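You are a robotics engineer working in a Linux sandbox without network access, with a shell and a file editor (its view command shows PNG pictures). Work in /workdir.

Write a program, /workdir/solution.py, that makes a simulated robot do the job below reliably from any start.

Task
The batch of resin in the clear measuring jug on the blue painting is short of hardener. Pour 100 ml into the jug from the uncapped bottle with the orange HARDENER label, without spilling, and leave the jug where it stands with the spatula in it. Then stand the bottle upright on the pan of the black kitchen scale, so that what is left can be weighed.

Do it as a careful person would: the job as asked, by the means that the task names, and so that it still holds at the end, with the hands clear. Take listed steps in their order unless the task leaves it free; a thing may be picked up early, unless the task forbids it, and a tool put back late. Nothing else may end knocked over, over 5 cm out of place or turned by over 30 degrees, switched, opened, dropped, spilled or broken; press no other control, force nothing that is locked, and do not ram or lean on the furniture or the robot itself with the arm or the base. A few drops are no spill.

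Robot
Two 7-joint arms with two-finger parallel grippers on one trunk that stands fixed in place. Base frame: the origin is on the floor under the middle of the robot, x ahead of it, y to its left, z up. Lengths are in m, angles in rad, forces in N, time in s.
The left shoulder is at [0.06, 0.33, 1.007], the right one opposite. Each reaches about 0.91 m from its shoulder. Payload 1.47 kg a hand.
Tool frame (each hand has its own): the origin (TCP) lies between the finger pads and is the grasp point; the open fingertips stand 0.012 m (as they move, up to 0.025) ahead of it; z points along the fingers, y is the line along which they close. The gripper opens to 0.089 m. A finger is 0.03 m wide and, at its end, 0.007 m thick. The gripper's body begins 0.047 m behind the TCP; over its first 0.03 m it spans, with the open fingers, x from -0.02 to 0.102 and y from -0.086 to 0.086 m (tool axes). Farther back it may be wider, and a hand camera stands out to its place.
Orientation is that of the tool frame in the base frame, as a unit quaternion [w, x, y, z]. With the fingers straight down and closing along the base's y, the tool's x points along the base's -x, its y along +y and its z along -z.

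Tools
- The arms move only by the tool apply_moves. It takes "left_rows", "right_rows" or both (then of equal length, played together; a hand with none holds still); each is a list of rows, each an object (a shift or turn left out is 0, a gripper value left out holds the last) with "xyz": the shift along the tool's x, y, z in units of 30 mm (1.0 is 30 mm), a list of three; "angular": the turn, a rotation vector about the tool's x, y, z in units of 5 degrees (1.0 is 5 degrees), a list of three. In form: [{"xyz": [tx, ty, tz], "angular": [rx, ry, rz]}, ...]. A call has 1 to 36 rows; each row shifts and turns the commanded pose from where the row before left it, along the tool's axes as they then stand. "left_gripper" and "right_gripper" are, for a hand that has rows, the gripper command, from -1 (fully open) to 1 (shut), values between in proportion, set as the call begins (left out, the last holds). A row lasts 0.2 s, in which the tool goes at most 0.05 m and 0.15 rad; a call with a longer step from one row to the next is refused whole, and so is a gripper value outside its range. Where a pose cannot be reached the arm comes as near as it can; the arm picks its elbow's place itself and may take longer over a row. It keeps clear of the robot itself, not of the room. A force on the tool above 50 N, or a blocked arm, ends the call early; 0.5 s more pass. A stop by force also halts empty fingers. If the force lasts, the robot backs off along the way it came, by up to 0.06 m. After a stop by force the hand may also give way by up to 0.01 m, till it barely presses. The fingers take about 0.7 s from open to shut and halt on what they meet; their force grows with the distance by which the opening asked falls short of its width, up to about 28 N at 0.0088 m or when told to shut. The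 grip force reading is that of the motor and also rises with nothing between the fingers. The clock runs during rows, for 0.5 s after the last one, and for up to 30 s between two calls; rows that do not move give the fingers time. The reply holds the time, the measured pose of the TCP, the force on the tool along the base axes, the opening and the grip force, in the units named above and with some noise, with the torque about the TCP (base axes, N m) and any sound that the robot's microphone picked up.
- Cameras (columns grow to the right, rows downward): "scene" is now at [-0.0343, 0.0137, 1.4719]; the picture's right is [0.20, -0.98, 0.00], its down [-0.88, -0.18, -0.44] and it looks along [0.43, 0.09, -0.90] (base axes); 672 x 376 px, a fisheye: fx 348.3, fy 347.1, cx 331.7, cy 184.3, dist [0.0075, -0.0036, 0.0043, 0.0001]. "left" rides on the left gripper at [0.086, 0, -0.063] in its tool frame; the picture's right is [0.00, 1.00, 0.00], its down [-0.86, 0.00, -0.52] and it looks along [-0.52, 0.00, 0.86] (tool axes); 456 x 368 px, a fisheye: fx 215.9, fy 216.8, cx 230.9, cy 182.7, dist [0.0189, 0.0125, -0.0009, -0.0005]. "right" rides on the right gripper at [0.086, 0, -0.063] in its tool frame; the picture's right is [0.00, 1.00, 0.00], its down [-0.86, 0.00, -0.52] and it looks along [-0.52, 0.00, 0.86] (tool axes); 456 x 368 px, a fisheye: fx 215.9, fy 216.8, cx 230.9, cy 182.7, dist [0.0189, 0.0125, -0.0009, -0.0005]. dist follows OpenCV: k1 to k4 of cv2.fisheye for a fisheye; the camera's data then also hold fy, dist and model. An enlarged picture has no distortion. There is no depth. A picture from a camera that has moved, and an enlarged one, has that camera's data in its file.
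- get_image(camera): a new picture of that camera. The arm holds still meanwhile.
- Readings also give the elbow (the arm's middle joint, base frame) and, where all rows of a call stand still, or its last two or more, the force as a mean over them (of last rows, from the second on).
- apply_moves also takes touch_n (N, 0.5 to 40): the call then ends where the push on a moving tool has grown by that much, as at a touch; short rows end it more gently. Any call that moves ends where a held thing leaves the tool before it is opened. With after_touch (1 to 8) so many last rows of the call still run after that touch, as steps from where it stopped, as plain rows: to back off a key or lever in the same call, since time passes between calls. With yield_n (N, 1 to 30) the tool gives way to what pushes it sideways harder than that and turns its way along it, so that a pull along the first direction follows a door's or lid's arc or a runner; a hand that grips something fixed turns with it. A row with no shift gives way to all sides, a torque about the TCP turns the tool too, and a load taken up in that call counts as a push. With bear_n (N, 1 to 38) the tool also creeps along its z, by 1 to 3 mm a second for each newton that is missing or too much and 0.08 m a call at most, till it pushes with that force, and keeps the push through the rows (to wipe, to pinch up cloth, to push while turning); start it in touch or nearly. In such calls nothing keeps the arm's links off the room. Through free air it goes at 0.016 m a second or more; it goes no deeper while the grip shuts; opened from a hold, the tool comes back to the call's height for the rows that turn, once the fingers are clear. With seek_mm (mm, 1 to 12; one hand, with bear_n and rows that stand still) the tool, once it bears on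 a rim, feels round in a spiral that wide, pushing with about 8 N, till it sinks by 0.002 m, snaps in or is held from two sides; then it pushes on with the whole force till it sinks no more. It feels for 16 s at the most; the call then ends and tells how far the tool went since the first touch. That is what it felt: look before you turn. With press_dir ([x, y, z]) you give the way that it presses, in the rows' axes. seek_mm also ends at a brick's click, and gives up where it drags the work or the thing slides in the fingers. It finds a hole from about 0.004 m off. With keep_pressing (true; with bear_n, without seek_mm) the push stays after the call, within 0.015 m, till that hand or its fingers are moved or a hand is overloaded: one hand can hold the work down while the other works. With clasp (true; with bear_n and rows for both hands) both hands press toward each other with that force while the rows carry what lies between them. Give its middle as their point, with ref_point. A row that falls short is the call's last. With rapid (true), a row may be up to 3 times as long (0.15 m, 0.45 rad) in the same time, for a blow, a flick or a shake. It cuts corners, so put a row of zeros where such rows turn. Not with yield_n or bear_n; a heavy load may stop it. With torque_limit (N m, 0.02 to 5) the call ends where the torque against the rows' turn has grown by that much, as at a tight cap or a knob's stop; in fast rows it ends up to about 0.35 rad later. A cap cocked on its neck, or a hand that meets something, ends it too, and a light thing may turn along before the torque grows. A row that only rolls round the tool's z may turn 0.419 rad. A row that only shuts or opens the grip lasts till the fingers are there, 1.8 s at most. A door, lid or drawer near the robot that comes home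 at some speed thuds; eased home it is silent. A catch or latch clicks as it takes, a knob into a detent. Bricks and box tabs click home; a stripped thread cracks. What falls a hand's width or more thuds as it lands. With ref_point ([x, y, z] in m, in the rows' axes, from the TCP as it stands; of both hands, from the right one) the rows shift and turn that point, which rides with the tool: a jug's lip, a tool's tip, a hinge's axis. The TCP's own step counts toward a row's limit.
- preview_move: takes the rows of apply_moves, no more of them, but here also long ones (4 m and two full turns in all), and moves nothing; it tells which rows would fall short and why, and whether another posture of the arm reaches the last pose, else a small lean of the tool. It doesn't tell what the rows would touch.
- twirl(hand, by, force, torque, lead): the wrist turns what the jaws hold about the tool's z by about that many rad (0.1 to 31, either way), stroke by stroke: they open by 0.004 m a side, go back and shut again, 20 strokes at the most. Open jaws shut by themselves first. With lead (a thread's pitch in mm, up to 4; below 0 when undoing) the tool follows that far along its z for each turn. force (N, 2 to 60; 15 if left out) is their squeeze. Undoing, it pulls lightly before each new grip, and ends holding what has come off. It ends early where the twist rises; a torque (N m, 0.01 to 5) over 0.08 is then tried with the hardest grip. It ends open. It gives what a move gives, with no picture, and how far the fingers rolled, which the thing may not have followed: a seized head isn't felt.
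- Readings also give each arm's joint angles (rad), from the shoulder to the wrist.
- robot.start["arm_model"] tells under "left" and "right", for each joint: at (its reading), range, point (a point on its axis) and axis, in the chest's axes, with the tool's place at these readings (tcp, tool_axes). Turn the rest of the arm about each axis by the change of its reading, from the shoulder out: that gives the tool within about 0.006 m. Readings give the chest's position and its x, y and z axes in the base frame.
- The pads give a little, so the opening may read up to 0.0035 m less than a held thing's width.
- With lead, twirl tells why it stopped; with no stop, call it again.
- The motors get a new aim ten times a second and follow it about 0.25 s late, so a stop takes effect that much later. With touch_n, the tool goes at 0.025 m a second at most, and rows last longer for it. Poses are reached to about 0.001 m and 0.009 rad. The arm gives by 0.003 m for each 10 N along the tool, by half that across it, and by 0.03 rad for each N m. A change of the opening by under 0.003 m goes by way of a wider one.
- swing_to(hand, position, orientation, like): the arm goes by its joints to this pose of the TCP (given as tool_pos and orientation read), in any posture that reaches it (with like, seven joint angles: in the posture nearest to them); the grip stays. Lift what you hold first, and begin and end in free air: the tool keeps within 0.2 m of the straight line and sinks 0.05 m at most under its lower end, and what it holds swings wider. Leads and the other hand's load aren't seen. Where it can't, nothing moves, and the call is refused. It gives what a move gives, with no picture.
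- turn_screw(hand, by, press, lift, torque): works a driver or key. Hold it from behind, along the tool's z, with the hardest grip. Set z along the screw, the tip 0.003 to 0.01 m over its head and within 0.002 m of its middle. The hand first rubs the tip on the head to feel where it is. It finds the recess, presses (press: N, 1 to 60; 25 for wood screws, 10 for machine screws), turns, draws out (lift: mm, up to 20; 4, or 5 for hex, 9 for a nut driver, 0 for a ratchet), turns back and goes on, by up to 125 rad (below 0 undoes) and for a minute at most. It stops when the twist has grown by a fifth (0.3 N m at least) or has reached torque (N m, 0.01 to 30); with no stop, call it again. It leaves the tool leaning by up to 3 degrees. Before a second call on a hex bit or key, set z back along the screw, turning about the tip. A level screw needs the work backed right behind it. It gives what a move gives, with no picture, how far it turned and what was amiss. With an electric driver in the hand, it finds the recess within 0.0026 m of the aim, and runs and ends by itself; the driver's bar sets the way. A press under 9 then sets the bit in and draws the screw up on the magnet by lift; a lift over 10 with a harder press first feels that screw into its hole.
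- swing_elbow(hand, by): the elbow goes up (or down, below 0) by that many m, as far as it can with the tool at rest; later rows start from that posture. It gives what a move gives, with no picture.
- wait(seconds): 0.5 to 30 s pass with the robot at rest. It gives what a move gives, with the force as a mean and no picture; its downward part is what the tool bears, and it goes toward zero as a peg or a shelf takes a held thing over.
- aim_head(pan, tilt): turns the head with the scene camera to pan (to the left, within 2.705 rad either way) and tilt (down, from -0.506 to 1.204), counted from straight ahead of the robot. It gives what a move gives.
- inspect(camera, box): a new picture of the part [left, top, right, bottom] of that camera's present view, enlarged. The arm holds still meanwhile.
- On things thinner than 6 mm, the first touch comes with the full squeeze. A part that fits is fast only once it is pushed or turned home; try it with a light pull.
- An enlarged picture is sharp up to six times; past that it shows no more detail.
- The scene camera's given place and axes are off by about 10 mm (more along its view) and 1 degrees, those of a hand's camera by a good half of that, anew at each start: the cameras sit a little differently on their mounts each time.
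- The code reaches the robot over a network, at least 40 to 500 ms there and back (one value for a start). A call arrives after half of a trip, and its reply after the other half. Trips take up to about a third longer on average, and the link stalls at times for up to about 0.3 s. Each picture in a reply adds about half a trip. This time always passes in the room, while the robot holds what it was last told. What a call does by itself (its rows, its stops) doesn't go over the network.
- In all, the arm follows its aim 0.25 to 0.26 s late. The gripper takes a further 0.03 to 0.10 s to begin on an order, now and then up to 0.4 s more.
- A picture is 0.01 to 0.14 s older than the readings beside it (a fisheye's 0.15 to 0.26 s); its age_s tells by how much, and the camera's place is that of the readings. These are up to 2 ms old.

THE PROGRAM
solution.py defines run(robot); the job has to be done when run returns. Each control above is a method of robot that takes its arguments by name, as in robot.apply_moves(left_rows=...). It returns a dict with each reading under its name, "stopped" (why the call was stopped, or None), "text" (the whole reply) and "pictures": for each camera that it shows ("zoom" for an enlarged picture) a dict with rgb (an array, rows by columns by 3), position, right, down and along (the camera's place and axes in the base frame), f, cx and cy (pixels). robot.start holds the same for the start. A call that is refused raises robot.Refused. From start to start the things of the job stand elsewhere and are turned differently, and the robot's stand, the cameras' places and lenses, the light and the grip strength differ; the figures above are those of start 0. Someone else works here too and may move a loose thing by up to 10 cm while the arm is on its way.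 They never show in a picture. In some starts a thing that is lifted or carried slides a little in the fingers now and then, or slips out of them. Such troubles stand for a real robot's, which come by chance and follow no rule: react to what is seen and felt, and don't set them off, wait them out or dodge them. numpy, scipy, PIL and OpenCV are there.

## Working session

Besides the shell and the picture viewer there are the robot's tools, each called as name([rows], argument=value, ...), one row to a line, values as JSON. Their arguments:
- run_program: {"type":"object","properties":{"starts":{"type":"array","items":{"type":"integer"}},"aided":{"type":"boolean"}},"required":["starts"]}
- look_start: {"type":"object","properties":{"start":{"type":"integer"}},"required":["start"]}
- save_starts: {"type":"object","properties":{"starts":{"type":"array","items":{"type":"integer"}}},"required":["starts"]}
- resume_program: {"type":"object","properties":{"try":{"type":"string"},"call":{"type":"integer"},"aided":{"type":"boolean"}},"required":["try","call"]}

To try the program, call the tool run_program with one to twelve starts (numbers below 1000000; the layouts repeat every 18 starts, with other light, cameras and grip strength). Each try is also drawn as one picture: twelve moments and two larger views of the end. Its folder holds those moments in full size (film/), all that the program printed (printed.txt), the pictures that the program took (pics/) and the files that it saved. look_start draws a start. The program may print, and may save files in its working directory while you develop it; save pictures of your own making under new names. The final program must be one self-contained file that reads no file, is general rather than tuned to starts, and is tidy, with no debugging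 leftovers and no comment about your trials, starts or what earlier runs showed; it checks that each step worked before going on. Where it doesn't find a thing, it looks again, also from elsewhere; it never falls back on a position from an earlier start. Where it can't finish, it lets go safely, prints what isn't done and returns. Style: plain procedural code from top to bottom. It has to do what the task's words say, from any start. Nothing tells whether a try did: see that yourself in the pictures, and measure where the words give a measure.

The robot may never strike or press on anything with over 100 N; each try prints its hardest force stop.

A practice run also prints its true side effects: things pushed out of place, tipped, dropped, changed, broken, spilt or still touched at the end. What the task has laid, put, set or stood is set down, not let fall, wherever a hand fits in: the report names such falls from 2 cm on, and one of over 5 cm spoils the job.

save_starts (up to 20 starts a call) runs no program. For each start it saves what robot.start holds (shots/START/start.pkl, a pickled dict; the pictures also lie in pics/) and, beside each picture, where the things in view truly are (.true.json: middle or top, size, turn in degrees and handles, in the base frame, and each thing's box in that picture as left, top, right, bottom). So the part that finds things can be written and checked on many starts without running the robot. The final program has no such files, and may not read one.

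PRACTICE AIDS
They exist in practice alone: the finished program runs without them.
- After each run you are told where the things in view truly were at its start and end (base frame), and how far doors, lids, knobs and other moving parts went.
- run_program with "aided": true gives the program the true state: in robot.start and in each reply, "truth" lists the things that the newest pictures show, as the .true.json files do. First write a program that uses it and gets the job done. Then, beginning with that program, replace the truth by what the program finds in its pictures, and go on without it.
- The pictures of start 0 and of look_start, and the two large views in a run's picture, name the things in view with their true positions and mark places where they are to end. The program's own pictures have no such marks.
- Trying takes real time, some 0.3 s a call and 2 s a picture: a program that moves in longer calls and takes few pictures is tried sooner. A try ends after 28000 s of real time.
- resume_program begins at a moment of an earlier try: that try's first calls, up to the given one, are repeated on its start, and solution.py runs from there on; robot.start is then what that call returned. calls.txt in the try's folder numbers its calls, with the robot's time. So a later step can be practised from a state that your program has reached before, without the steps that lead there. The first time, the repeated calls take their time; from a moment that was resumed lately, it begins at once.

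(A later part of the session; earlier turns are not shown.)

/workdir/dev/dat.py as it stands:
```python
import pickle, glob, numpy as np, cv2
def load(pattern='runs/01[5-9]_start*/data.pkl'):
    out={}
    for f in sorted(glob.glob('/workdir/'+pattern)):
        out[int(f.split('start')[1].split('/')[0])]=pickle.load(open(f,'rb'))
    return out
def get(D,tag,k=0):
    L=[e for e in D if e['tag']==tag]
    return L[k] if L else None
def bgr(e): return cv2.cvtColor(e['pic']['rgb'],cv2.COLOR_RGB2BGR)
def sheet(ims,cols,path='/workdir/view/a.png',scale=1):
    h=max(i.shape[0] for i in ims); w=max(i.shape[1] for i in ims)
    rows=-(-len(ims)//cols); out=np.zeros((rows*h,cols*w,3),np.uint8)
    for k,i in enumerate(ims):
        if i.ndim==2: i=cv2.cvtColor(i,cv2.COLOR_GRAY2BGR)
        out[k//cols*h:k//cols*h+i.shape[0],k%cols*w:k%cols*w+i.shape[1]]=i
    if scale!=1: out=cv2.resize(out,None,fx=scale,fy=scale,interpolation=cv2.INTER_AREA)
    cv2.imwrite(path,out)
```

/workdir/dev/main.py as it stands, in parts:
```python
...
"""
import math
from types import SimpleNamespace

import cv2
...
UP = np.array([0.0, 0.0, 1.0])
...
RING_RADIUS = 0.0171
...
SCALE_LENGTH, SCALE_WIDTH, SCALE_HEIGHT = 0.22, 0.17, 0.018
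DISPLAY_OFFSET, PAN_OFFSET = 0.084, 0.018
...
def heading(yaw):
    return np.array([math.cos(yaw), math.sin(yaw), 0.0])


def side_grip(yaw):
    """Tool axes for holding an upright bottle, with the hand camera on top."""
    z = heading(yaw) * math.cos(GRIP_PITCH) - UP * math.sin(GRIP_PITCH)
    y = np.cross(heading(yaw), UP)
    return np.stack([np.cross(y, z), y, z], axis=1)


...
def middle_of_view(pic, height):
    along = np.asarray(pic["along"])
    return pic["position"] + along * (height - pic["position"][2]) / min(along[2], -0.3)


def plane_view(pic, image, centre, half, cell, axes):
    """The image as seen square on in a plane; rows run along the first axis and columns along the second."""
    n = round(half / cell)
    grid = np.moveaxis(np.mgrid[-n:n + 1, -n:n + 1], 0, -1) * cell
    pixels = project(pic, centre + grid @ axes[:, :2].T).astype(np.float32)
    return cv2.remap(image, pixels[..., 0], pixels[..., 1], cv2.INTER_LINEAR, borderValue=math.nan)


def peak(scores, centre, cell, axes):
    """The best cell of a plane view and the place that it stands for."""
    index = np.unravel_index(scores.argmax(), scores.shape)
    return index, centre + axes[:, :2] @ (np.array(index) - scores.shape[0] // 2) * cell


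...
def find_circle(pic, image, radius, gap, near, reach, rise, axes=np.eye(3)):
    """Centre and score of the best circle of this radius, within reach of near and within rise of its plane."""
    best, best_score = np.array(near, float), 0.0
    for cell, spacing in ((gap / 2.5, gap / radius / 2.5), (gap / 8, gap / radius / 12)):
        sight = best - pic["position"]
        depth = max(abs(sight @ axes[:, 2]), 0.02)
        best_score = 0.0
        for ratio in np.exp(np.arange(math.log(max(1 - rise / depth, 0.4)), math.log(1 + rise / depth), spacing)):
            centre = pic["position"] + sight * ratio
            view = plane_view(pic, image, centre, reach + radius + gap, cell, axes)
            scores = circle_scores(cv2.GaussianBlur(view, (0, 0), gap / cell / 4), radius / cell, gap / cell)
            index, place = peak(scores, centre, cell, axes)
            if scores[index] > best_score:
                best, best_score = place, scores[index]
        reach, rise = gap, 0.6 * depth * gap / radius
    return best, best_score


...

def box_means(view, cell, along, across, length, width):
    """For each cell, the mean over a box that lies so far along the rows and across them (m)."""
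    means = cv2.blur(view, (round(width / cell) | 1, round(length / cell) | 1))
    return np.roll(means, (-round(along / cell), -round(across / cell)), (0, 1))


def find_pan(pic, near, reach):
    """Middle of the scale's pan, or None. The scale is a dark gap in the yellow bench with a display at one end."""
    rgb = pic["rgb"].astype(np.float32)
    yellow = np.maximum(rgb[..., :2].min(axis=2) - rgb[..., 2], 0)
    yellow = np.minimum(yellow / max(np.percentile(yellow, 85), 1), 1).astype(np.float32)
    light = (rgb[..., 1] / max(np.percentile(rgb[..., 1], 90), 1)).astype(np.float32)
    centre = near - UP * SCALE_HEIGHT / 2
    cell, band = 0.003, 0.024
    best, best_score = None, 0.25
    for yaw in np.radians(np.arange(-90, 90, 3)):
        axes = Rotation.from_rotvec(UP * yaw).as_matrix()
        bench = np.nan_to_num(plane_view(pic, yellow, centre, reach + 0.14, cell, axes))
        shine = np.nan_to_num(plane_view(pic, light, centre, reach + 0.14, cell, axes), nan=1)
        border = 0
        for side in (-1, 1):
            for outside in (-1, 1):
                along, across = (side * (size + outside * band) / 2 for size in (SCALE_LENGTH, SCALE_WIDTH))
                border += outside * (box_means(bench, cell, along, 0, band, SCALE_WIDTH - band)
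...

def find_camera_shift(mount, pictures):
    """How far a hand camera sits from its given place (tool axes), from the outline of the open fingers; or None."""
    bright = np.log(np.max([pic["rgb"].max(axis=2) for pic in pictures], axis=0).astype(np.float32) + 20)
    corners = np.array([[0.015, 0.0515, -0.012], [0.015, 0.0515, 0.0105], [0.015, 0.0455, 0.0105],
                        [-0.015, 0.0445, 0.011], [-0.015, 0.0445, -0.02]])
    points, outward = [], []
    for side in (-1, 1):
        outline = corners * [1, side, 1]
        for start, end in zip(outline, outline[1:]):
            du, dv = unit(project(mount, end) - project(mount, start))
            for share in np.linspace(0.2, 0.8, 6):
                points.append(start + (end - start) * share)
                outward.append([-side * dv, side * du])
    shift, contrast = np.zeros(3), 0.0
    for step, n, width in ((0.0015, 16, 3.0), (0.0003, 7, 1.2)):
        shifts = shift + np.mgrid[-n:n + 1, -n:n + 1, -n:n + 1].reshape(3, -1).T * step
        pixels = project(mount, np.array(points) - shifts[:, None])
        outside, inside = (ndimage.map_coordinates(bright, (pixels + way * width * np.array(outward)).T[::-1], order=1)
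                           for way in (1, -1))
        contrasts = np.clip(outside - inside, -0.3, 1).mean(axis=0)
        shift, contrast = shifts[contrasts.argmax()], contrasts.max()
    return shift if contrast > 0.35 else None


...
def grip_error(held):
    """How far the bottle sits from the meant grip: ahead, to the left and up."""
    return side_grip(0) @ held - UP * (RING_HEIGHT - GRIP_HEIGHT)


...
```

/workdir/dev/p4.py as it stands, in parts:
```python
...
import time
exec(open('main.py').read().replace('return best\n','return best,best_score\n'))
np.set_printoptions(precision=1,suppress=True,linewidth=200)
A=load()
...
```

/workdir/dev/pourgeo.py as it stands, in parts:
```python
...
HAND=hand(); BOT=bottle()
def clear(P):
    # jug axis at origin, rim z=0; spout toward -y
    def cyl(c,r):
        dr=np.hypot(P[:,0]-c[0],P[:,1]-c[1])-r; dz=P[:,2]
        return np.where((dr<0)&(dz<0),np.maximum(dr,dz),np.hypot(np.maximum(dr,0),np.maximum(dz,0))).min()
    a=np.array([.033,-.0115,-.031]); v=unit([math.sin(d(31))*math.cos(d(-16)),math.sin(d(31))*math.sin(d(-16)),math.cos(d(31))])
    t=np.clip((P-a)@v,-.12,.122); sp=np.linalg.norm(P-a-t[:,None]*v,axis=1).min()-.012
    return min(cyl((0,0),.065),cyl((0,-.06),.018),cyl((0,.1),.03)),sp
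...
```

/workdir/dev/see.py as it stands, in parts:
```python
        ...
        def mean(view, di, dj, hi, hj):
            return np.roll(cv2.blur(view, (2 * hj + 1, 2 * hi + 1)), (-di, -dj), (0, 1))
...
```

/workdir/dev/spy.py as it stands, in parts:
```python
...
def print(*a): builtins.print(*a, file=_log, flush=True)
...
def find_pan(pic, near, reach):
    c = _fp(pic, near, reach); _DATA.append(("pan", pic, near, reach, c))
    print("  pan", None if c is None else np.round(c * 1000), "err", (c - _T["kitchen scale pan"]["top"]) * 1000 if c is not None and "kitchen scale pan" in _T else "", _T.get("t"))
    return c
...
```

View /workdir/view/a.png

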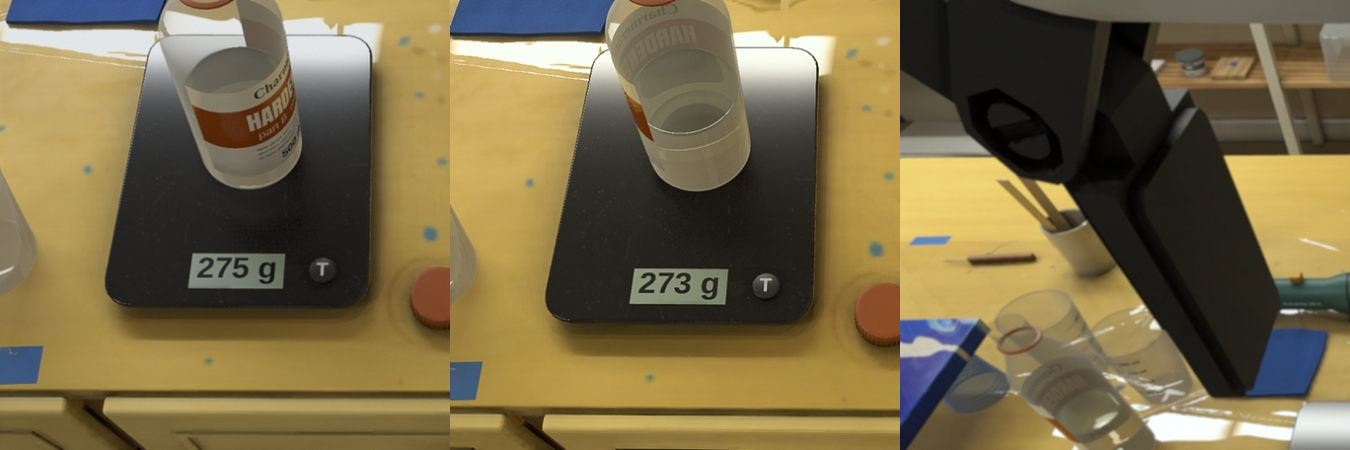

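```bash
cd /workdir && python3 - <<'E'
import cv2,numpy as np
P='runs/016_start27/pics/'
a=[cv2.imread(P+x) for x in ('009_left.png','049_left.png','052_left.png')]+[cv2.imread('runs/016_start26/pics/'+x) for x in sorted(__import__('os').listdir('runs/016_start26/pics')) if x.endswith('left.png')][-3:]
cv2.imwrite('view/a.png',np.vstack([np.hstack(a[:3]),np.hstack(a[3:])]))
print(cv2.imread(P+'007_zoom.png').shape)
E
cd dev && sed -i 's/for yaw,az in ((15,85).*/for yaw,az in ((0,90),(-20,70),(-30,60),(-45,45)):/; s/^print(\[np.round(j.*/print(A["range"].T)/' k4.py && python3 k4.py
```

```text
(672, 672, 3)
[[-3.05 -2.02 -3.05 -0.05 -3.05 -1.66 -3.05]
 [ 3.05  2.06  3.05  3.16  3.05  3.11  3.05]]
0 90 0:113/171 30:86/128 55:32/93 62:20/85 70:8/72 76:6/71 82:8/68 90:14/68
    0.543 0.3735 True 0 end [ 1.05 -0.63 -1.23  2.7  -0.85 -0.71  1.61] min [ 0.63 -0.63 -1.23  1.94 -1.85 -0.71  1.1 ] max [ 1.05  0.25 -0.07  2.7  -0.85  0.63  2.09] step 0.09
    0.543 0.4235 True 0 end [ 1.09 -1.07 -1.29  2.72 -0.74 -0.38  1.24] min [ 0.69 -1.07 -1.29  2.05 -1.87 -0.38  1.02] max [ 1.09  0.16 -0.08  2.72 -0.74  0.67  2.13] step 0.09
    0.443 0.4235 True 0 end [ 0.69 -1.43 -1.16  2.98 -0.89 -0.09  1.34] min [ 0.67 -1.44 -1.16  2.24 -1.84 -0.09  1.04] max [ 0.98 -0.07  0.05  2.98 -0.89  0.84  2.17] step 0.09
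    0.443 0.3235 True 0 end [ 0.34 -0.69 -0.53  3.01 -0.85 -0.81  1.87] min [ 0.29 -0.96 -0.53  2.08 -1.89 -0.81  1.11] max [ 1.02  0.14  0.04  3.01 -0.85  0.9   2.14] step 0.09
    0.543 0.3235 True 0 end [ 0.18 -0.19 -0.34  2.67 -0.8  -1.05  1.99] min [ 0.14 -0.52 -0.34  1.83 -1.8  -1.05  1.05] max [ 0.93  0.35 -0.06  2.67 -0.8   0.69  2.04] step 0.12
-20 70 0:123/192 30:89/150 55:31/105 62:19/92 70:6/80 76:3/74 82:6/67 90:13/64
    0.543 0.3735 True 0 end [ 1.22 -1.5  -1.23  2.69 -0.38  0.11  0.73] min [ 0.76 -1.5  -1.23  1.94 -1.85  0.11  0.64] max [ 1.22  0.25 -0.07  2.69 -0.38  0.62  2.09] step 0.09
    0.543 0.4235 True 0 end [ 1.14 -1.59 -1.23  2.62 -0.34  0.29  0.66] min [ 0.72 -1.59 -1.23  2.05 -1.87  0.29  0.54] max [ 1.14  0.16 -0.08  2.63 -0.34  0.67  2.13] step 0.09
    0.443 0.4235 True 0 end [ 0.81 -1.89 -1.19  2.84 -0.53  0.54  0.89] min [ 0.75 -1.89 -1.19  2.24 -1.84  0.45  0.64] max [ 0.98 -0.07  0.05  2.84 -0.53  0.89  2.17] step 0.09
    0.443 0.3235 True 0 end [ 0.96 -1.59 -1.13  3.   -0.62  0.08  1.07] min [ 0.85 -1.59 -1.13  2.08 -1.89  0.08  0.9 ] max [ 1.02  0.14  0.04  3.   -0.62  0.78  2.14] step 0.09
    0.543 0.3235 True 0 end [ 1.32 -1.37 -1.23  2.73 -0.43 -0.08  0.83] min [ 0.79 -1.37 -1.23  1.83 -1.8  -0.08  0.75] max [ 1.32  0.35 -0.06  2.73 -0.43  0.57  2.04] step 0.1
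-30 60 0:129/198 30:88/155 55:30/106 62:18/90 70:5/75 76:1/68 82:4/61 90:11/58
    0.543 0.3735 True 0 end [ 1.23 -1.6  -1.22  2.59 -0.22  0.4   0.57] min [ 0.75 -1.6  -1.22  1.94 -1.85  0.23  0.42] max [ 1.23  0.25 -0.07  2.63 -0.22  0.62  2.09] step 0.09
    0.543 0.4235 True 0 end [ 1.17 -1.65 -1.22  2.5  -0.21  0.56  0.53] min [ 0.72 -1.65 -1.22  2.05 -1.87  0.24  0.3 ] max [ 1.17  0.16 -0.08  2.59 -0.21  0.67  2.13] step 0.1
    0.443 0.4235 True 0 end [ 0.89 -1.96 -1.18  2.72 -0.41  0.77  0.79] min [ 0.75 -1.96 -1.18  2.24 -1.84  0.42  0.43] max [ 1.05 -0.07  0.05  2.76 -0.41  0.99  2.17] step 0.09
    0.443 0.3235 True 0 end [ 1.01 -1.77 -1.16  2.92 -0.45  0.37  0.87] min [ 0.85 -1.77 -1.16  2.08 -1.89  0.35  0.69] max [ 1.09  0.14  0.04  2.92 -0.45  0.8   2.14] step 0.09
    0.543 0.3235 True 0 end [ 1.32 -1.53 -1.21  2.66 -0.24  0.22  0.6 ] min [ 0.78 -1.53 -1.21  1.83 -1.8   0.22  0.49] max [ 1.32  0.35 -0.06  2.66 -0.24  0.57  2.04] step 0.1
-45 45 0:130/204 30:85/159 55:29/106 62:17/89 70:5/69 76:-1/61 82:0/52 90:7/49
    0.543 0.3735 True 0 end [ 1.29 -1.63 -1.22  2.39 -0.06  0.78  0.42] min [ 0.75 -1.63 -1.22  1.94 -1.85  0.15  0.07] max [ 1.29  0.25 -0.07  2.6  -0.06  0.84  2.09] step 0.12
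    0.543 0.4235 True 0 end [ 1.26 -1.65 -1.22  2.28 -0.06  0.93  0.41] min [ 0.72 -1.65 -1.22  2.05 -1.87  0.17 -0.03] max [ 1.26  0.16 -0.08  2.61 -0.06  0.99  2.13] step 0.12
    0.443 0.4235 True 0 end [ 1.03 -1.99 -1.15  2.52 -0.27  1.07  0.69] min [ 0.75 -1.99 -1.15  2.24 -1.84  0.37  0.14] max [ 1.16 -0.07  0.05  2.76 -0.27  1.2   2.17] step 0.1
    0.443 0.3235 True 0 end [ 1.1  -1.89 -1.17  2.75 -0.29  0.73  0.7 ] min [ 0.84 -1.89 -1.17  2.08 -1.89  0.27  0.38] max [ 1.24  0.14  0.04  2.78 -0.29  0.94  2.14] step 0.09
    0.543 0.3235 True 0 end [ 1.35 -1.59 -1.21  2.48 -0.04  0.62  0.41] min [ 0.77 -1.59 -1.21  1.83 -1.8   0.13  0.16] max [ 1.35  0.35 -0.06  2.61 -0.04  0.68  2.04] step 0.11
```

View /workdir/view/a.png

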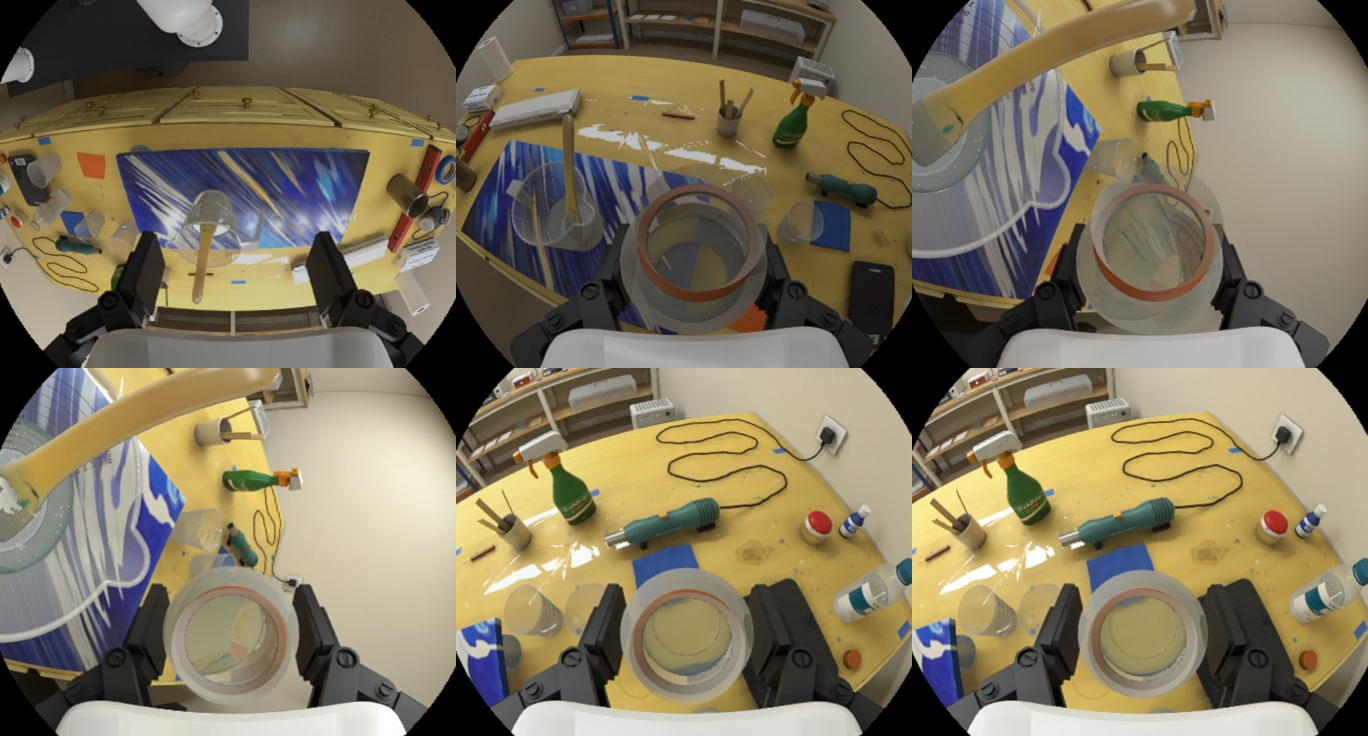

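```bash
cd /workdir/dev && sed -n 1,53p e9.py | grep -n -i "wait\|weigh" ; python3 - <<'E'
import json,glob
for k in range(18):
    T=json.load(open(glob.glob(f'/workdir/shots/{k}/pics/*scene.true.json')[0]))
    T=T if isinstance(T,list) else T.get('things',T)
    print(k,[(t['name'][:8],t.get('centre',t.get('top'))) for t in T if t['name'] in('measuring jug','hardener bottle','kitchen scale')])
E
cat > k5.py <<'E'
from kin import *
import pourgeo, main as M
d=math.radians
def pose(held,tilt,yaw,fw,az_,hs):
    way=M.heading(yaw+np.pi/2)
    tip=Rot.from_rotvec(np.cross(M.UP,way)*d(tilt)).as_matrix()
    st=[0,55,70,87]
    lip=M.heading(yaw)*fw+way*(az_-np.interp(tilt,st,[.18,.045,.005,0]))+M.UP*np.interp(tilt,st,hs)
    R=tip@M.side_grip(yaw)
    return lip-tip@(M.UP*M.LIP_OVER_RING+way*M.LIP_RADIUS)-R@held,R
for yaw in (0,-10,-20):
  for fw,az_,hs in ((-.02,-.027,[.2,.1,.085,.06]),(-.027,-.027,[.2,.1,.085,.06]),(-.027,-.027,[.2,.11,.09,.065]),(-.03,-.024,[.2,.11,.09,.065]),(-.027,-.027,[.2,.11,.095,.07])):
    for up in (0,-.012):
        held=M.side_grip(0).T@M.UP*(M.RING_HEIGHT-M.GRIP_HEIGHT+up); out=[]
        for t in (30,55,62,70,76,82,87,92):
            p,R=pose(held,t,d(yaw),fw,az_,hs); Q=R@M.side_grip(d(yaw)).T
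            c=pourgeo.clear(np.vstack([pourgeo.HAND@R.T+p,(pourgeo.BOT-[0,0,M.GRIP_HEIGHT-up])@Q.T+p])); out.append('%d:%d/%d'%(t,c[0]*1000,c[1]*1000))
        print(yaw,fw,az_,hs[2:],up,*out)
E
python3 k5.py
```

```text
24:    S.r = robot.wait(seconds=.5)
34:        weigh(robot, 4); t3 = time.time()
35:        w = w0 - weigh(robot, 20); t4 = time.time()
0 [('hardener', [0.563, -0.112, 0.951]), ('measurin', [0.541, 0.391, 1.009])]
1 [('hardener', [0.515, -0.123, 0.951]), ('measurin', [0.491, 0.341, 1.009])]
2 [('hardener', [0.577, -0.136, 0.951]), ('measurin', [0.541, 0.391, 1.009])]
3 [('hardener', [0.525, 0.064, 0.951]), ('measurin', [0.491, 0.441, 1.009])]
4 [('hardener', [0.458, -0.049, 0.951]), ('measurin', [0.441, 0.441, 1.009]), ('kitchen ', [0.42, -0.27, 0.869])]
5 [('hardener', [0.56, -0.069, 0.951]), ('measurin', [0.541, 0.391, 1.009])]
6 [('hardener', [0.565, -0.08, 0.951]), ('measurin', [0.541, 0.441, 1.009])]
7 [('hardener', [0.553, 0.055, 0.951]), ('measurin', [0.491, 0.391, 1.009])]
8 [('hardener', [0.573, -0.112, 0.951]), ('measurin', [0.541, 0.441, 1.009])]
9 [('hardener', [0.531, -0.171, 0.951]), ('measurin', [0.491, 0.391, 1.009])]
10 [('hardener', [0.569, 0.019, 0.951]), ('measurin', [0.541, 0.441, 1.009])]
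11 [('hardener', [0.514, 0.023, 0.951]), ('measurin', [0.491, 0.391, 1.009])]
12 [('hardener', [0.596, 0.105, 0.951]), ('measurin', [0.541, 0.441, 1.009])]
13 [('hardener', [0.497, -0.043, 0.951]), ('measurin', [0.491, 0.441, 1.009])]
14 [('hardener', [0.543, -0.224, 0.951]), ('measurin', [0.491, 0.341, 1.009])]
15 [('hardener', [0.522, -0.145, 0.951]), ('measurin', [0.491, 0.341, 1.009])]
16 [('hardener', [0.55, -0.14, 0.951]), ('measurin', [0.541, 0.391, 1.009])]
17 [('hardener', [0.461, 0.109, 0.951]), ('measurin', [0.441, 0.441, 1.009]), ('kitchen ', [0.42, -0.27, 0.869])]
0 -0.02 -0.027 [0.085, 0.06] 0 30:90/131 55:39/98 62:28/89 70:19/76 76:13/75 82:12/73 87:13/71 92:17/71
0 -0.02 -0.027 [0.085, 0.06] -0.012 30:94/128 55:42/92 62:31/82 70:21/71 76:13/71 82:7/72 87:5/71 92:9/71
0 -0.027 -0.027 [0.085, 0.06] 0 30:93/135 55:41/102 62:31/93 70:21/81 76:17/80 82:16/78 87:17/77 92:21/77
0 -0.027 -0.027 [0.085, 0.06] -0.012 30:97/132 55:44/96 62:33/86 70:23/76 76:15/76 82:11/76 87:9/76 92:13/77
0 -0.027 -0.027 [0.09, 0.065] 0 30:97/136 55:50/104 62:38/94 70:25/83 76:21/81 82:19/80 87:19/78 92:23/79
0 -0.027 -0.027 [0.09, 0.065] -0.012 30:101/133 55:52/98 62:40/88 70:28/77 76:20/77 82:14/78 87:12/78 92:16/79
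0 -0.03 -0.024 [0.09, 0.065] 0 30:96/135 55:50/104 62:38/94 70:26/83 76:21/82 82:19/80 87:19/79 92:23/80
0 -0.03 -0.024 [0.09, 0.065] -0.012 30:99/133 55:53/98 62:41/88 70:28/78 76:20/78 82:15/78 87:12/78 92:16/80
0 -0.027 -0.027 [0.095, 0.07] 0 30:97/136 55:50/104 62:40/95 70:30/84 76:25/83 82:22/82 87:21/80 92:25/81
0 -0.027 -0.027 [0.095, 0.07] -0.012 30:101/133 55:52/98 62:43/89 70:32/79 76:25/79 82:18/79 87:15/79 92:19/81
-10 -0.02 -0.027 [0.085, 0.06] 0 30:93/144 55:39/108 62:28/99 70:19/86 76:13/84 82:12/79 87:13/75 92:17/75
-10 -0.02 -0.027 [0.085, 0.06] -0.012 30:97/142 55:42/102 62:31/92 70:21/80 76:13/80 82:7/79 87:5/75 92:9/75
-10 -0.027 -0.027 [0.085, 0.06] 0 30:96/148 55:41/112 62:31/102 70:21/91 76:17/89 82:16/85 87:17/81 92:21/81
-10 -0.027 -0.027 [0.085, 0.06] -0.012 30:99/145 55:44/106 62:33/96 70:23/84 76:15/84 82:11/85 87:9/81 92:13/81
-10 -0.027 -0.027 [0.09, 0.065] 0 30:99/149 55:50/115 62:38/104 70:25/92 76:21/91 82:19/87 87:19/83 92:23/83
-10 -0.027 -0.027 [0.09, 0.065] -0.012 30:103/147 55:52/109 62:40/98 70:28/86 76:20/86 82:14/86 87:12/83 92:16/83
-10 -0.03 -0.024 [0.09, 0.065] 0 30:98/148 55:50/114 62:38/104 70:26/92 76:21/91 82:19/89 87:19/85 92:23/85
-10 -0.03 -0.024 [0.09, 0.065] -0.012 30:102/146 55:53/108 62:41/98 70:28/86 76:20/86 82:15/86 87:12/85 92:16/85
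-10 -0.027 -0.027 [0.095, 0.07] 0 30:99/149 55:50/115 62:40/105 70:30/94 76:25/93 82:22/90 87:21/86 92:25/86
-10 -0.027 -0.027 [0.095, 0.07] -0.012 30:103/147 55:52/109 62:43/99 70:32/87 76:25/88 82:18/88 87:15/86 92:19/86
-20 -0.02 -0.027 [0.085, 0.06] 0 30:93/155 55:39/113 62:28/104 70:19/93 76:13/88 82:12/83 87:13/77 92:17/75
-20 -0.02 -0.027 [0.085, 0.06] -0.012 30:97/153 55:42/110 62:31/100 70:21/88 76:13/88 82:7/83 87:5/79 92:9/78
-20 -0.027 -0.027 [0.085, 0.06] 0 30:96/159 55:41/118 62:31/109 70:21/99 76:17/94 82:16/89 87:17/83 92:21/81
-20 -0.027 -0.027 [0.085, 0.06] -0.012 30:99/157 55:44/115 62:33/104 70:23/91 76:15/92 82:11/89 87:9/84 92:13/84
-20 -0.027 -0.027 [0.09, 0.065] 0 30:99/160 55:50/122 62:38/112 70:25/100 76:21/96 82:19/91 87:19/86 92:23/84
-20 -0.027 -0.027 [0.09, 0.065] -0.012 30:103/158 55:52/118 62:40/106 70:28/93 76:20/94 82:14/91 87:12/87 92:16/86
-20 -0.03 -0.024 [0.09, 0.065] 0 30:98/159 55:50/122 62:38/112 70:26/100 76:21/98 82:19/93 87:19/88 92:23/87
-20 -0.03 -0.024 [0.09, 0.065] -0.012 30:102/157 55:53/117 62:41/106 70:28/93 76:20/93 82:15/93 87:12/88 92:16/88
-20 -0.027 -0.027 [0.095, 0.07] 0 30:99/160 55:50/122 62:40/113 70:30/102 76:25/99 82:22/94 87:21/88 92:25/86
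-20 -0.027 -0.027 [0.095, 0.07] -0.012 30:103/158 55:52/118 62:43/107 70:32/95 76:25/95 82:18/94 87:15/89 92:19/88
```

```bash
cd /workdir/dev && cat > p5.py <<'E'
import pickle,time,sys
from dat import *
exec(open('main.py').read())
np.set_printoptions(precision=1,suppress=True,linewidth=200)
for s in (26,27,29):
    D=pickle.load(open(f'/workdir/runs/016_start{s}/data.pkl','rb'))
    for e in D:
        if e[0]=='circle' and not np.allclose(e[6],np.eye(3)):
            pic=e[1]; rgb=pic['rgb'].astype(np.float32)
            orange=np.clip((rgb[...,0]-rgb[...,1])/(rgb.sum(axis=2)+30),0,.3)/.08
            t=time.time(); out=[]
            for pv in range(-24,25,4):
                ax=Rotation.from_rotvec([0,math.radians(pv),0]).as_matrix()@side_grip(0).T
                c,sc=find_circle(pic,orange,RING_RADIUS,.004,e[7],.006,.008,ax); out.append((sc,pv,c))
            sc,pv,c=max(out,key=lambda a:a[0])
            print(s,grip_error(e[7])*1000,'best',pv,round(float(sc),2),grip_error(c)*1000,[int(100*o[0]) for o in out],round(time.time()-t,1))
E
python3 p5.py
```

```text
26 [-0.6  2.1 -2.8] best 12 0.53 [-1.4  2.1 -4. ] [35, 40, 44, 48, 50, 51, 52, 52, 53, 53, 53, 53, 53] 0.3
26 [ 0.2 -0.  -3.9] best 12 0.56 [-0.8 -0.  -4.2] [37, 42, 47, 51, 53, 54, 55, 55, 55, 55, 55, 55, 55] 0.3
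26 [ 0.2 -0.  -3.9] best 8 0.54 [-0.3 -0.  -4. ] [37, 42, 46, 50, 52, 53, 53, 54, 54, 54, 54, 54, 53] 0.3
26 [ 0.2 -0.  -3.9] best 8 0.52 [-0.3 -0.  -4. ] [36, 41, 45, 48, 50, 51, 51, 51, 52, 51, 51, 51, 51] 0.3
26 [ 0.8 -0.  -3.9] best 12 0.53 [-0.2 -0.  -4.2] [38, 42, 46, 48, 50, 51, 52, 52, 52, 52, 52, 52, 52] 0.2
26 [-4.2 -0.  -7.8] best 4 0.42 [-4.8 -0.  -7.4] [33, 36, 38, 39, 40, 41, 41, 41, 41, 41, 41, 40, 39] 0.2
26 [ -8.5  -0.5 -10.8] best 8 0.36 [ -9.   -0.5 -10.9] [32, 33, 34, 35, 36, 36, 36, 36, 36, 36, 35, 35, 34] 0.2
26 [ -4.1  -0.4 -28.2] best -16 0.33 [ -3.4  -0.4 -25.3] [30, 32, 33, 32, 32, 31, 31, 30, 30, 29, 29, 28, 28] 0.2
26 [ -5.1   0.1 -28.2] best -12 0.38 [ -4.2   0.1 -27. ] [36, 37, 38, 38, 37, 37, 37, 37, 36, 37, 37, 36, 36] 0.2
26 [ -4.9   0.2 -30.3] best 12 0.34 [ -5.5   0.2 -29.7] [29, 31, 32, 33, 33, 33, 33, 33, 33, 34, 34, 34, 33] 0.2
27 [-0.6  0.8 -1.1] best 4 0.5 [-1.2  0.8 -1.1] [36, 39, 43, 45, 47, 48, 49, 49, 49, 49, 49, 49, 48] 0.2
27 [-0.1 -0.8 -1.1] best 12 0.53 [-1.  -0.8 -2.1] [38, 41, 46, 49, 51, 52, 52, 52, 53, 53, 52, 52, 52] 0.2
27 [-0.1 -0.8 -1.1] best 8 0.51 [-0.5 -0.8 -1.9] [37, 41, 44, 47, 49, 50, 51, 51, 51, 51, 51, 51, 50] 0.2
27 [ 0.4 -0.8 -1.1] best 12 0.51 [-0.8 -0.8 -1.4] [37, 41, 44, 47, 49, 50, 50, 51, 51, 51, 50, 50, 50] 0.2
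27 [ 1.9 -0.8 -1.1] best 24 0.54 [ 0.4 -0.8 -1.7] [41, 47, 50, 52, 53, 54, 54, 54, 54, 54, 54, 54, 54] 0.2
27 [ 2.5 -0.8 -1.1] best 24 0.54 [ 0.5 -0.8 -2. ] [40, 47, 50, 52, 53, 53, 54, 54, 54, 54, 54, 54, 54] 0.2
27 [ 2.5 -0.3 -1.1] best 24 0.54 [ 0.5 -0.8 -2. ] [37, 47, 50, 52, 53, 53, 54, 54, 54, 54, 54, 54, 54] 0.2
27 [ 2.5 -0.8 -1.1] best 20 0.54 [ 0.9 -0.8 -1.7] [38, 40, 44, 48, 51, 52, 53, 53, 53, 53, 53, 53, 53] 0.2
29 [-1.8 -1.7 -3.4] best -12 0.39 [ 0.1 -1.6 -3. ] [34, 36, 38, 38, 38, 38, 38, 38, 38, 37, 37, 38, 38] 0.3
29 [-0.7 -0.1 -4.2] best 24 0.42 [-4.3 -0.1 -5.1] [34, 36, 38, 38, 38, 38, 39, 39, 38, 38, 39, 39, 41] 0.3
29 [-0.7 -0.1 -4.2] best 24 0.41 [-4.3 -0.1 -5.1] [33, 35, 37, 38, 38, 38, 39, 39, 38, 38, 39, 39, 40] 0.3
29 [-0.7 -0.1 -4.2] best 24 0.4 [-4.3 -0.1 -5.1] [33, 35, 37, 38, 38, 38, 38, 38, 37, 37, 38, 38, 39] 0.3
29 [-0.2 -0.1 -4.2] best 24 0.39 [-3.9  0.  -4.3] [31, 34, 36, 37, 37, 37, 37, 37, 37, 37, 37, 38, 38] 0.3
29 [-0.2 -0.1 -4.2] best 24 0.39 [-3.9  0.  -4.3] [32, 34, 36, 37, 37, 37, 37, 37, 37, 37, 37, 37, 38] 0.3
29 [-0.2 -0.1 -4.2] best 24 0.39 [-3.9  0.  -4.3] [32, 34, 36, 37, 37, 37, 37, 37, 37, 37, 37, 37, 38] 0.2
29 [ 0.2 -0.2 -5. ] best 24 0.43 [-3.6 -0.  -4.6] [30, 32, 35, 36, 37, 37, 38, 38, 39, 39, 42, 42, 43] 0.2
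```

```bash
cd /workdir/dev && python3 - <<'E'
import pickle
from dat import *
ims=[]
for s in (27,28,29):
    D=pickle.load(open(f'/workdir/runs/016_start{s}/data.pkl','rb'))
    ims+=[e[1]['rgb'][...,::-1] for e in D if e[0]=='pan'][:3 if s==28 else 2]
A=load('runs/015_start*/data.pkl')
print([e['tag'] for e in A[20]])
for s in (20,21,22,23,24): ims.append(bgr(get(A[s],'right2')))
sheet(ims,4,scale=.9)
E
```

```text
['start_left', 'start_right', 'start_scene', 'wide', 'tile0', 'tile1', 'tile2', 'right0', 'high', 'pre', 'around', 'shut', 'lift', 'lift', 'look', 'look_zoom', 'stage', 'tilt55', 'tilt65', 'tilt65b', 'stage2', 'right1', 'over', 'right2', 'wide2', 'left', 'right3']
```

View /workdir/view/a.png

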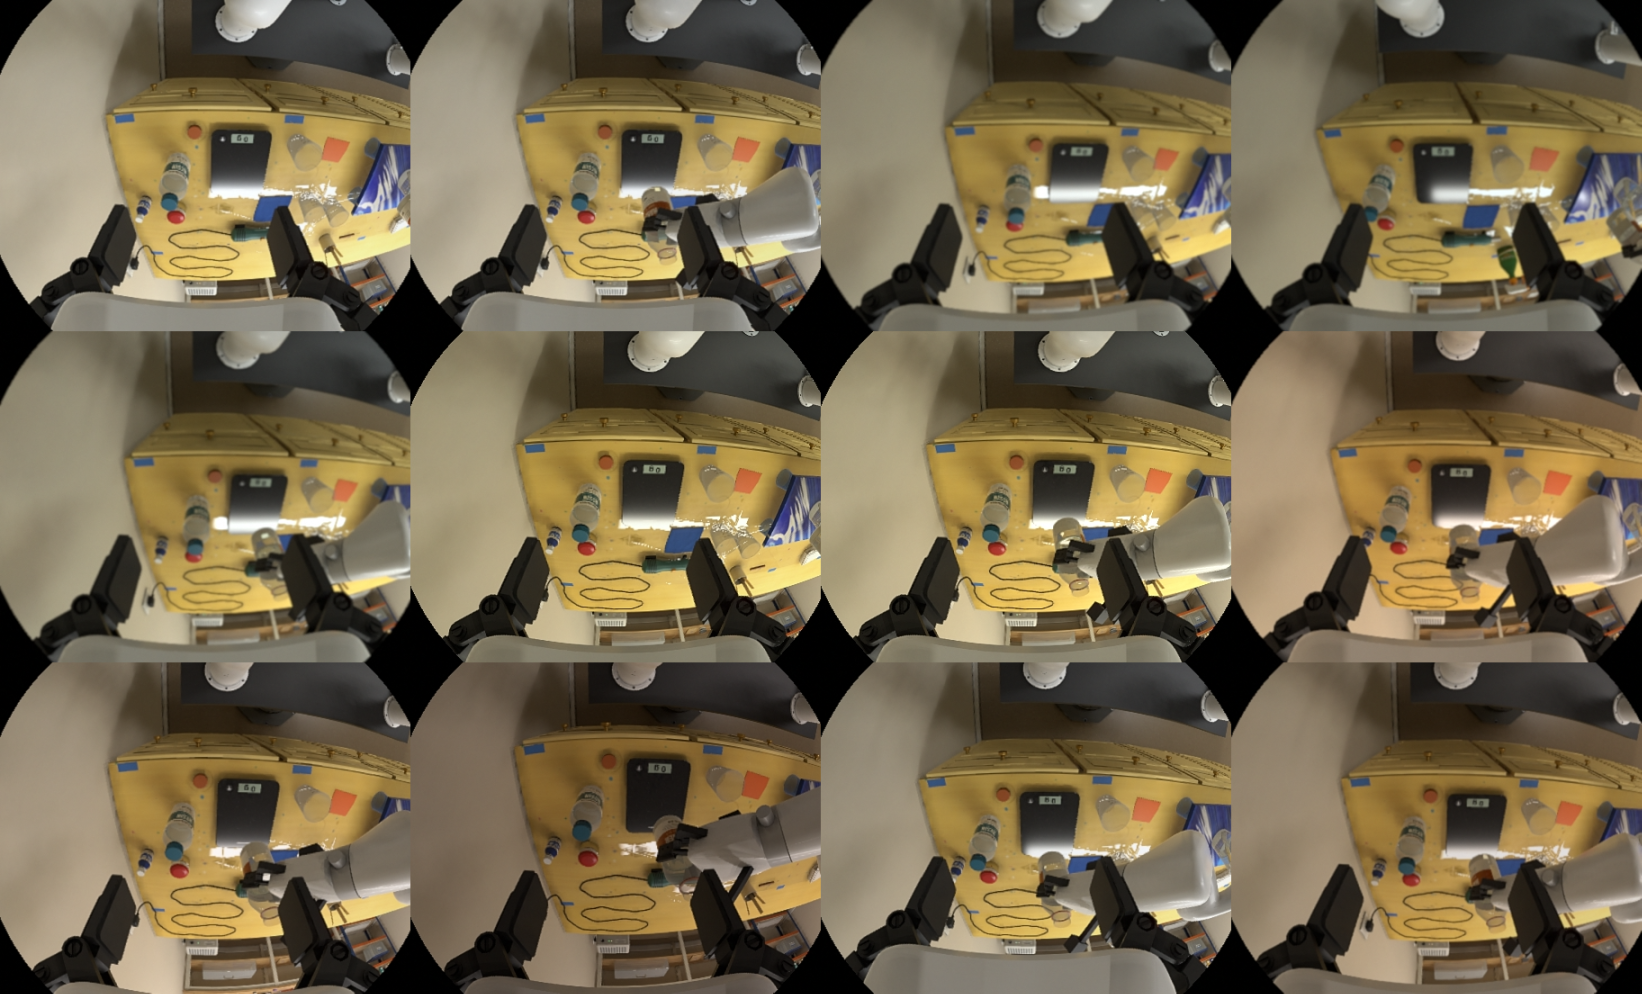

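```bash
cd /workdir/dev && cp main.py main_v1.py && python3 - <<'E'
s=open('main.py').read()
a=s.index('def box_means'); b=s.index('def find_camera_shift')
new='''def box_means(view, cell, margin, along, across, length, width):
    """For each cell inside the margin, the mean over a box that lies so far along the rows and across them (m)."""
    means = cv2.blur(view, (round(width / cell) | 1, round(length / cell) | 1))
    size = view.shape[0] - 2 * round(margin / cell)
    i, j = (round(margin / cell) + round(offset / cell) for offset in (along, across))
    return means[i:i + size, j:j + size]


def find_pan(pic, near, reach):
    """Middle of the scale's pan, or None. The scale is a gap in the yellow bench, with a pale display on black
    at its front end. Its rear end is left out, as lamps gleam on it."""
    rgb = pic["rgb"].astype(np.float32)
    yellow = np.maximum(rgb[..., :2].min(axis=2) - rgb[..., 2], 0)
    yellow = np.minimum(yellow / max(np.percentile(yellow, 85), 1), 1).astype(np.float32)
    light = np.log(rgb.max(axis=2) + 20)
    cell, margin, band = 0.003, 0.14, 0.021
    best, best_score = None, 0.2
    for yaw in np.radians(np.arange(0, 360, 3)):
        axes = Rotation.from_rotvec(UP * yaw).as_matrix()
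        bench, shine = (partial(box_means, np.nan_to_num(plane_view(pic, image, near, reach + margin, cell, axes),
                                                         nan=image.mean()), cell, margin) for image in (yellow, light))
        edges = [bench((SCALE_LENGTH + band) / 2, 0, band, 0.14) - bench((SCALE_LENGTH - band) / 2, 0, band, 0.14)]
        for side in (-0.5, 0.5):
            outside, inside = (bench(0.02, side * (SCALE_WIDTH + way * band), 0.15, band) for way in (1, -1))
            edges.append(outside - inside)
        black = np.max([shine(DISPLAY_OFFSET, -0.055, 0.02, 0.025), shine(DISPLAY_OFFSET, 0.055, 0.02, 0.025),
                        shine(DISPLAY_OFFSET - 0.035, 0, 0.02, 0.12)], axis=0)
        display = shine(DISPLAY_OFFSET, 0, 0.018, 0.05) - black
        scores = np.clip(np.mean(edges, axis=0), 0, 1) * np.clip(display, 0, 1)
        index, place = peak(scores, near, cell, axes)
        if scores[index] > best_score:
            best, best_score = place - axes[:, 0] * PAN_OFFSET, scores[index]
    return best


'''
s=s[:a]+new+s[b:]
s=s.replace('import math\n','import math\nfrom functools import partial\n')
open('main.py','w').write(s)
E
cat > p6.py <<'E'
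import pickle,time,json,glob
from dat import *
exec(open('main.py').read().replace('return best\n','return best,best_score\n').replace('best, best_score = None, 0.2\n','best, best_score = None, 0\n'))
np.set_printoptions(precision=0,suppress=True,linewidth=200)
A=load('runs/015_start*/data.pkl')
def one(pic,pan,reach=.3):
    b,sc=find_pan(pic,middle_of_view(pic,.878),reach)
    return '%.2f %s'%(sc,None if b is None else (b-pan)[:2]*1000)
t=time.time()
for s,D in A.items():
    pan=np.array(get(D,'right2')['truth']['kitchen scale pan']['top'])
    print(s,*[tag+' '+one(get(D,tag)['pic'],pan) for tag in ('right0','right2','right3','tile0','tile1','tile2','start_right','start_left','look')],sep=' | ')
print(time.time()-t)
for s,pan in ((27,[.488,-.32,.878]),(28,[.538,-.27,.878]),(29,[.488,-.32,.878])):
    D=pickle.load(open(f'/workdir/runs/016_start{s}/data.pkl','rb'))
    print(s,*[one(e[1],pan) for e in D if e[0]=='pan'],sep=' | ')
E
python3 p6.py
```

```text
20 | right0 0.47 [-5. -5.] | right2 0.48 [-5. -6.] | right3 0.44 [-5. -6.] | tile0 0.04 [-11. 534.] | tile1 0.07 [-92. 125.] | tile2 0.37 [ 4. 19.] | start_right 0.37 [-8. -1.] | start_left 0.11 [131. 143.] | look 0.08 [238. 167.]
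21 | right0 0.53 [-1. -3.] | right2 0.55 [-1. -4.] | right3 0.49 [-1. -3.] | tile0 0.05 [ -7. 515.] | tile1 0.08 [ 87. 422.] | tile2 0.39 [-23.  33.] | start_right 0.46 [-3.  1.] | start_left 0.08 [-30. 703.] | look 0.08 [240. 164.]
22 | right0 0.48 [-5. -8.] | right2 0.50 [ -7. -12.] | right3 0.40 [ -7. -12.] | tile0 0.04 [ 30. 514.] | tile1 0.09 [253.  48.] | tile2 0.38 [12. -4.] | start_right 0.46 [-6. -7.] | start_left 0.10 [-16.  32.] | look 0.09 [241. 143.]
23 | right0 0.57 [-15. -10.] | right2 0.57 [-15. -10.] | right3 0.50 [-15.  -7.] | tile0 0.03 [407. 427.] | tile1 0.07 [157.  33.] | tile2 0.20 [-3.  2.] | start_right 0.51 [-13.   2.] | start_left 0.05 [-365.  506.] | look 0.06 [129. 229.]
24 | right0 0.48 [-12. -10.] | right2 0.49 [-11. -10.] | right3 0.43 [-11.  -7.] | tile0 0.04 [-24. 512.] | tile1 0.10 [279.  35.] | tile2 0.33 [ 22. -17.] | start_right 0.42 [-11.  -7.] | start_left 0.08 [149. 112.] | look 0.07 [ 33. 174.]
25 | right0 0.53 [0. 1.] | right2 0.51 [ 0. -6.] | right3 0.40 [-2.  2.] | tile0 0.04 [177. 496.] | tile1 0.08 [241.  60.] | tile2 0.38 [11. 11.] | start_right 0.45 [ 1. 10.] | start_left 0.07 [-32. 701.] | look 0.09 [242. 162.]
71.98297214508057
27 | 0.57 [-3. -8.] | 0.58 [-2. -5.]
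28 | 0.48 [-12. -13.] | 0.53 [-12.  -6.] | 0.47 [-11. -11.] | 0.44 [-12. -13.]
29 | 0.52 [ -3. -11.] | 0.52 [-2. -8.]
```

```bash
cd /workdir && cat runs/014_start5/log.txt | tail -22 | cut -c1-200; sed -n 15,53p dev/e9.py
```

```text
POUR 86.5 86.1 61.2 real [62. 36. 12. 27.  5.]
weigh [-0.08, 0.07, -2.86] [0.17, -0.01, -0.01] 0.0681 28.2 t 183.8
weigh [-0.01, -0.01, -2.86] [0.14, -0.01, -0.03] 0.0681 27.8 t 204.6
POUR 87.5 87.34 81.5 real [63. 36. 12. 29.  5.]
weigh [-0.05, -0.03, -2.76] [0.1, 0.0, 0.01] 0.0681 28.1 t 217.1
weigh [0.02, 0.0, -2.73] [0.12, -0.03, 0.0] 0.0681 28.0 t 237.9
POUR 88 87.72 94.8 real [64. 52. 13. 32.  5.]
weigh [0.16, 0.09, -2.58] [0.16, -0.05, 0.0] 0.0681 27.7 t 250.4
weigh [-0.05, -0.01, -2.56] [0.14, 0.0, -0.01] 0.0681 27.9 t 271.2
POUR 88.5 88.47 112.1 real [53. 44. 20. 47.  8.]
weigh [-0.08, 0.09, -2.46] [0.1, 0.02, 0.02] 0.0681 28.2 t 283.8
weigh [0.02, -0.03, -2.48] [0.08, -0.03, -0.02] 0.0681 28.1 t 304.6
POUR 89 88.67 120.3 real [82. 52. 14. 34.  5.]
go left [0.5111 0.2266 1.1399] err [0.0007 0.0002 0.    ] [-0.0008 -0.0001 -0.0027] [1.049, -0.88, -0.817, 2.531, -1.073, 0.353, 1.761] t 307.4
go left [0.5262 0.1956 1.12  ] err [-0.001  -0.0002 -0.0001] [-0.0006  0.0016 -0.0003] [0.962, -0.499, -0.387, 2.384, -1.354, 0.871, 1.585] t 313.5
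go left [ 0.538 -0.32   1.095] err [ 0.0004  0.0006 -0.0017] [0.0002 0.0025 0.004 ] [0.997, 0.623, -0.08, 1.278, -0.768, 0.305, 0.925] t 321.3
HAND over ([-0.4, -0.6, -17.3], 0.984, 0, 71.0) 0.0681 27.5 [0.1, -0.4, -1.8] 321.3 [] None
go left [ 0.538 -0.32   1.025] err [-0.0004 -0.0004  0.0015] [ 0.006  -0.0045 -0.0063] [1.079, 0.689, -0.229, 1.346, -0.888, 0.168, 1.119] t 323.9
STOP stopped in row 23 (left hand): the force on the tool changed by as much as was asked; the commanded pose now lies on the row's line, as far along as the tool got
go left [ 0.538 -0.32   0.965] err [ 0.0001 -0.0008  0.021 ] [ 0.0026  0.0025 -0.0044] [1.133, 0.754, -0.332, 1.354, -0.942, 0.089, 1.244] t 329.2
go left [ 0.4829 -0.2777  1.0559] err [-0.0012  0.0027  0.0022] [-0.004  -0.0023  0.0056] [1.269, 0.428, -0.396, 1.658, -1.033, 0.147, 1.292] t 334.0
go left [ 0.3805 -0.1977  1.1359] err [ 0.0004 -0.0021 -0.0012] [0. 0. 0.] [1.424, -0.049, -0.36, 2.011, -1.161, 0.389, 1.326] t 336.5
    pyaw, az = d(15), d(85); u = np.array([math.cos(az), math.sin(az), 0])
    st = (np.r_[j[:2], 1.12] - .17 * u, side_R(pyaw, p))
    lip = np.r_[j[:2], 1.079] + [-.02, -.025, .055]
    w0 = 3.66
    sp = robot.get_image(camera="scene")["pictures"]["scene"]
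    uu, vv = project(sp, [j[0] - .03, j[1] - .02, 0.995])
    def level():
        robot.inspect(camera="scene", box=[int(uu - 56), int(vv - 32), int(uu + 56), int(vv + 32)])
    C = lambda t: config(p, h, pyaw, az, d(t), lip)
    S.r = robot.wait(seconds=.5)
    go(robot, "left", *C(70))
    for tilt in (85, 86.5, 87.5, 88, 88.5, 89, 89.5):
        t0 = time.time()
        up = list(np.linspace(70, tilt - 5, 7)[1:]) + list(np.linspace(tilt - 5, tilt, 7)[1:])
        follow(robot, [C(t) for t in up + [tilt] * 7])
        R = pose_of(S.r, "left")[1]; ax = R @ side_R(pyaw, p).T @ [0, 0, 1]
        t1 = time.time()
        follow(robot, [C(t) for t in np.linspace(tilt, 70, 9)[1:]])
        t2 = time.time()
        weigh(robot, 4); t3 = time.time()
        w = w0 - weigh(robot, 20); t4 = time.time()
        level(); robot.get_image(camera="left")
        print("POUR", tilt, round(math.degrees(math.acos(ax[2])), 2), round(w / .00981, 1), "real", np.round(np.diff([t0, t1, t2, t3, t4, time.time()])))
        if w > 1.15: break
    go(robot, "left", *config(p, h, pyaw, az, d(60), lip - .04 * u + [0, 0, .03]), step=.008, turn=.04)
    go(robot, "left", *st, step=.008, turn=.04)
    sy = math.atan2(sc[1] - .1, sc[0]); Rs = side_R(sy, p)
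    go(robot, "left", sc + [0, 0, h + .11], Rs, step=.015, turn=.05)
    inhand(robot, "over")
    go(robot, "left", sc + [0, 0, h + .04], Rs, step=.01)
    go(robot, "left", sc + [0, 0, h - .02], Rs, step=.002, touch_n=3)
    S.r = robot.apply_moves(left_rows=[{}] * 5, left_gripper=-1)
    q = pose_of(S.r, "left")[0]; f = np.array([math.cos(sy), math.sin(sy), 0])
    go(robot, "left", q - .07 * f + [0, 0, .07], step=.01)
    go(robot, "left", q - .2 * f + [0, 0, .15], step=.02)
    level()
    robot.aim_head(pan=-0.6, tilt=0.9)
    sp = robot.get_image(camera="scene")["pictures"]["scene"]
    zoom(robot, sp, "scene", sc, 70)
```

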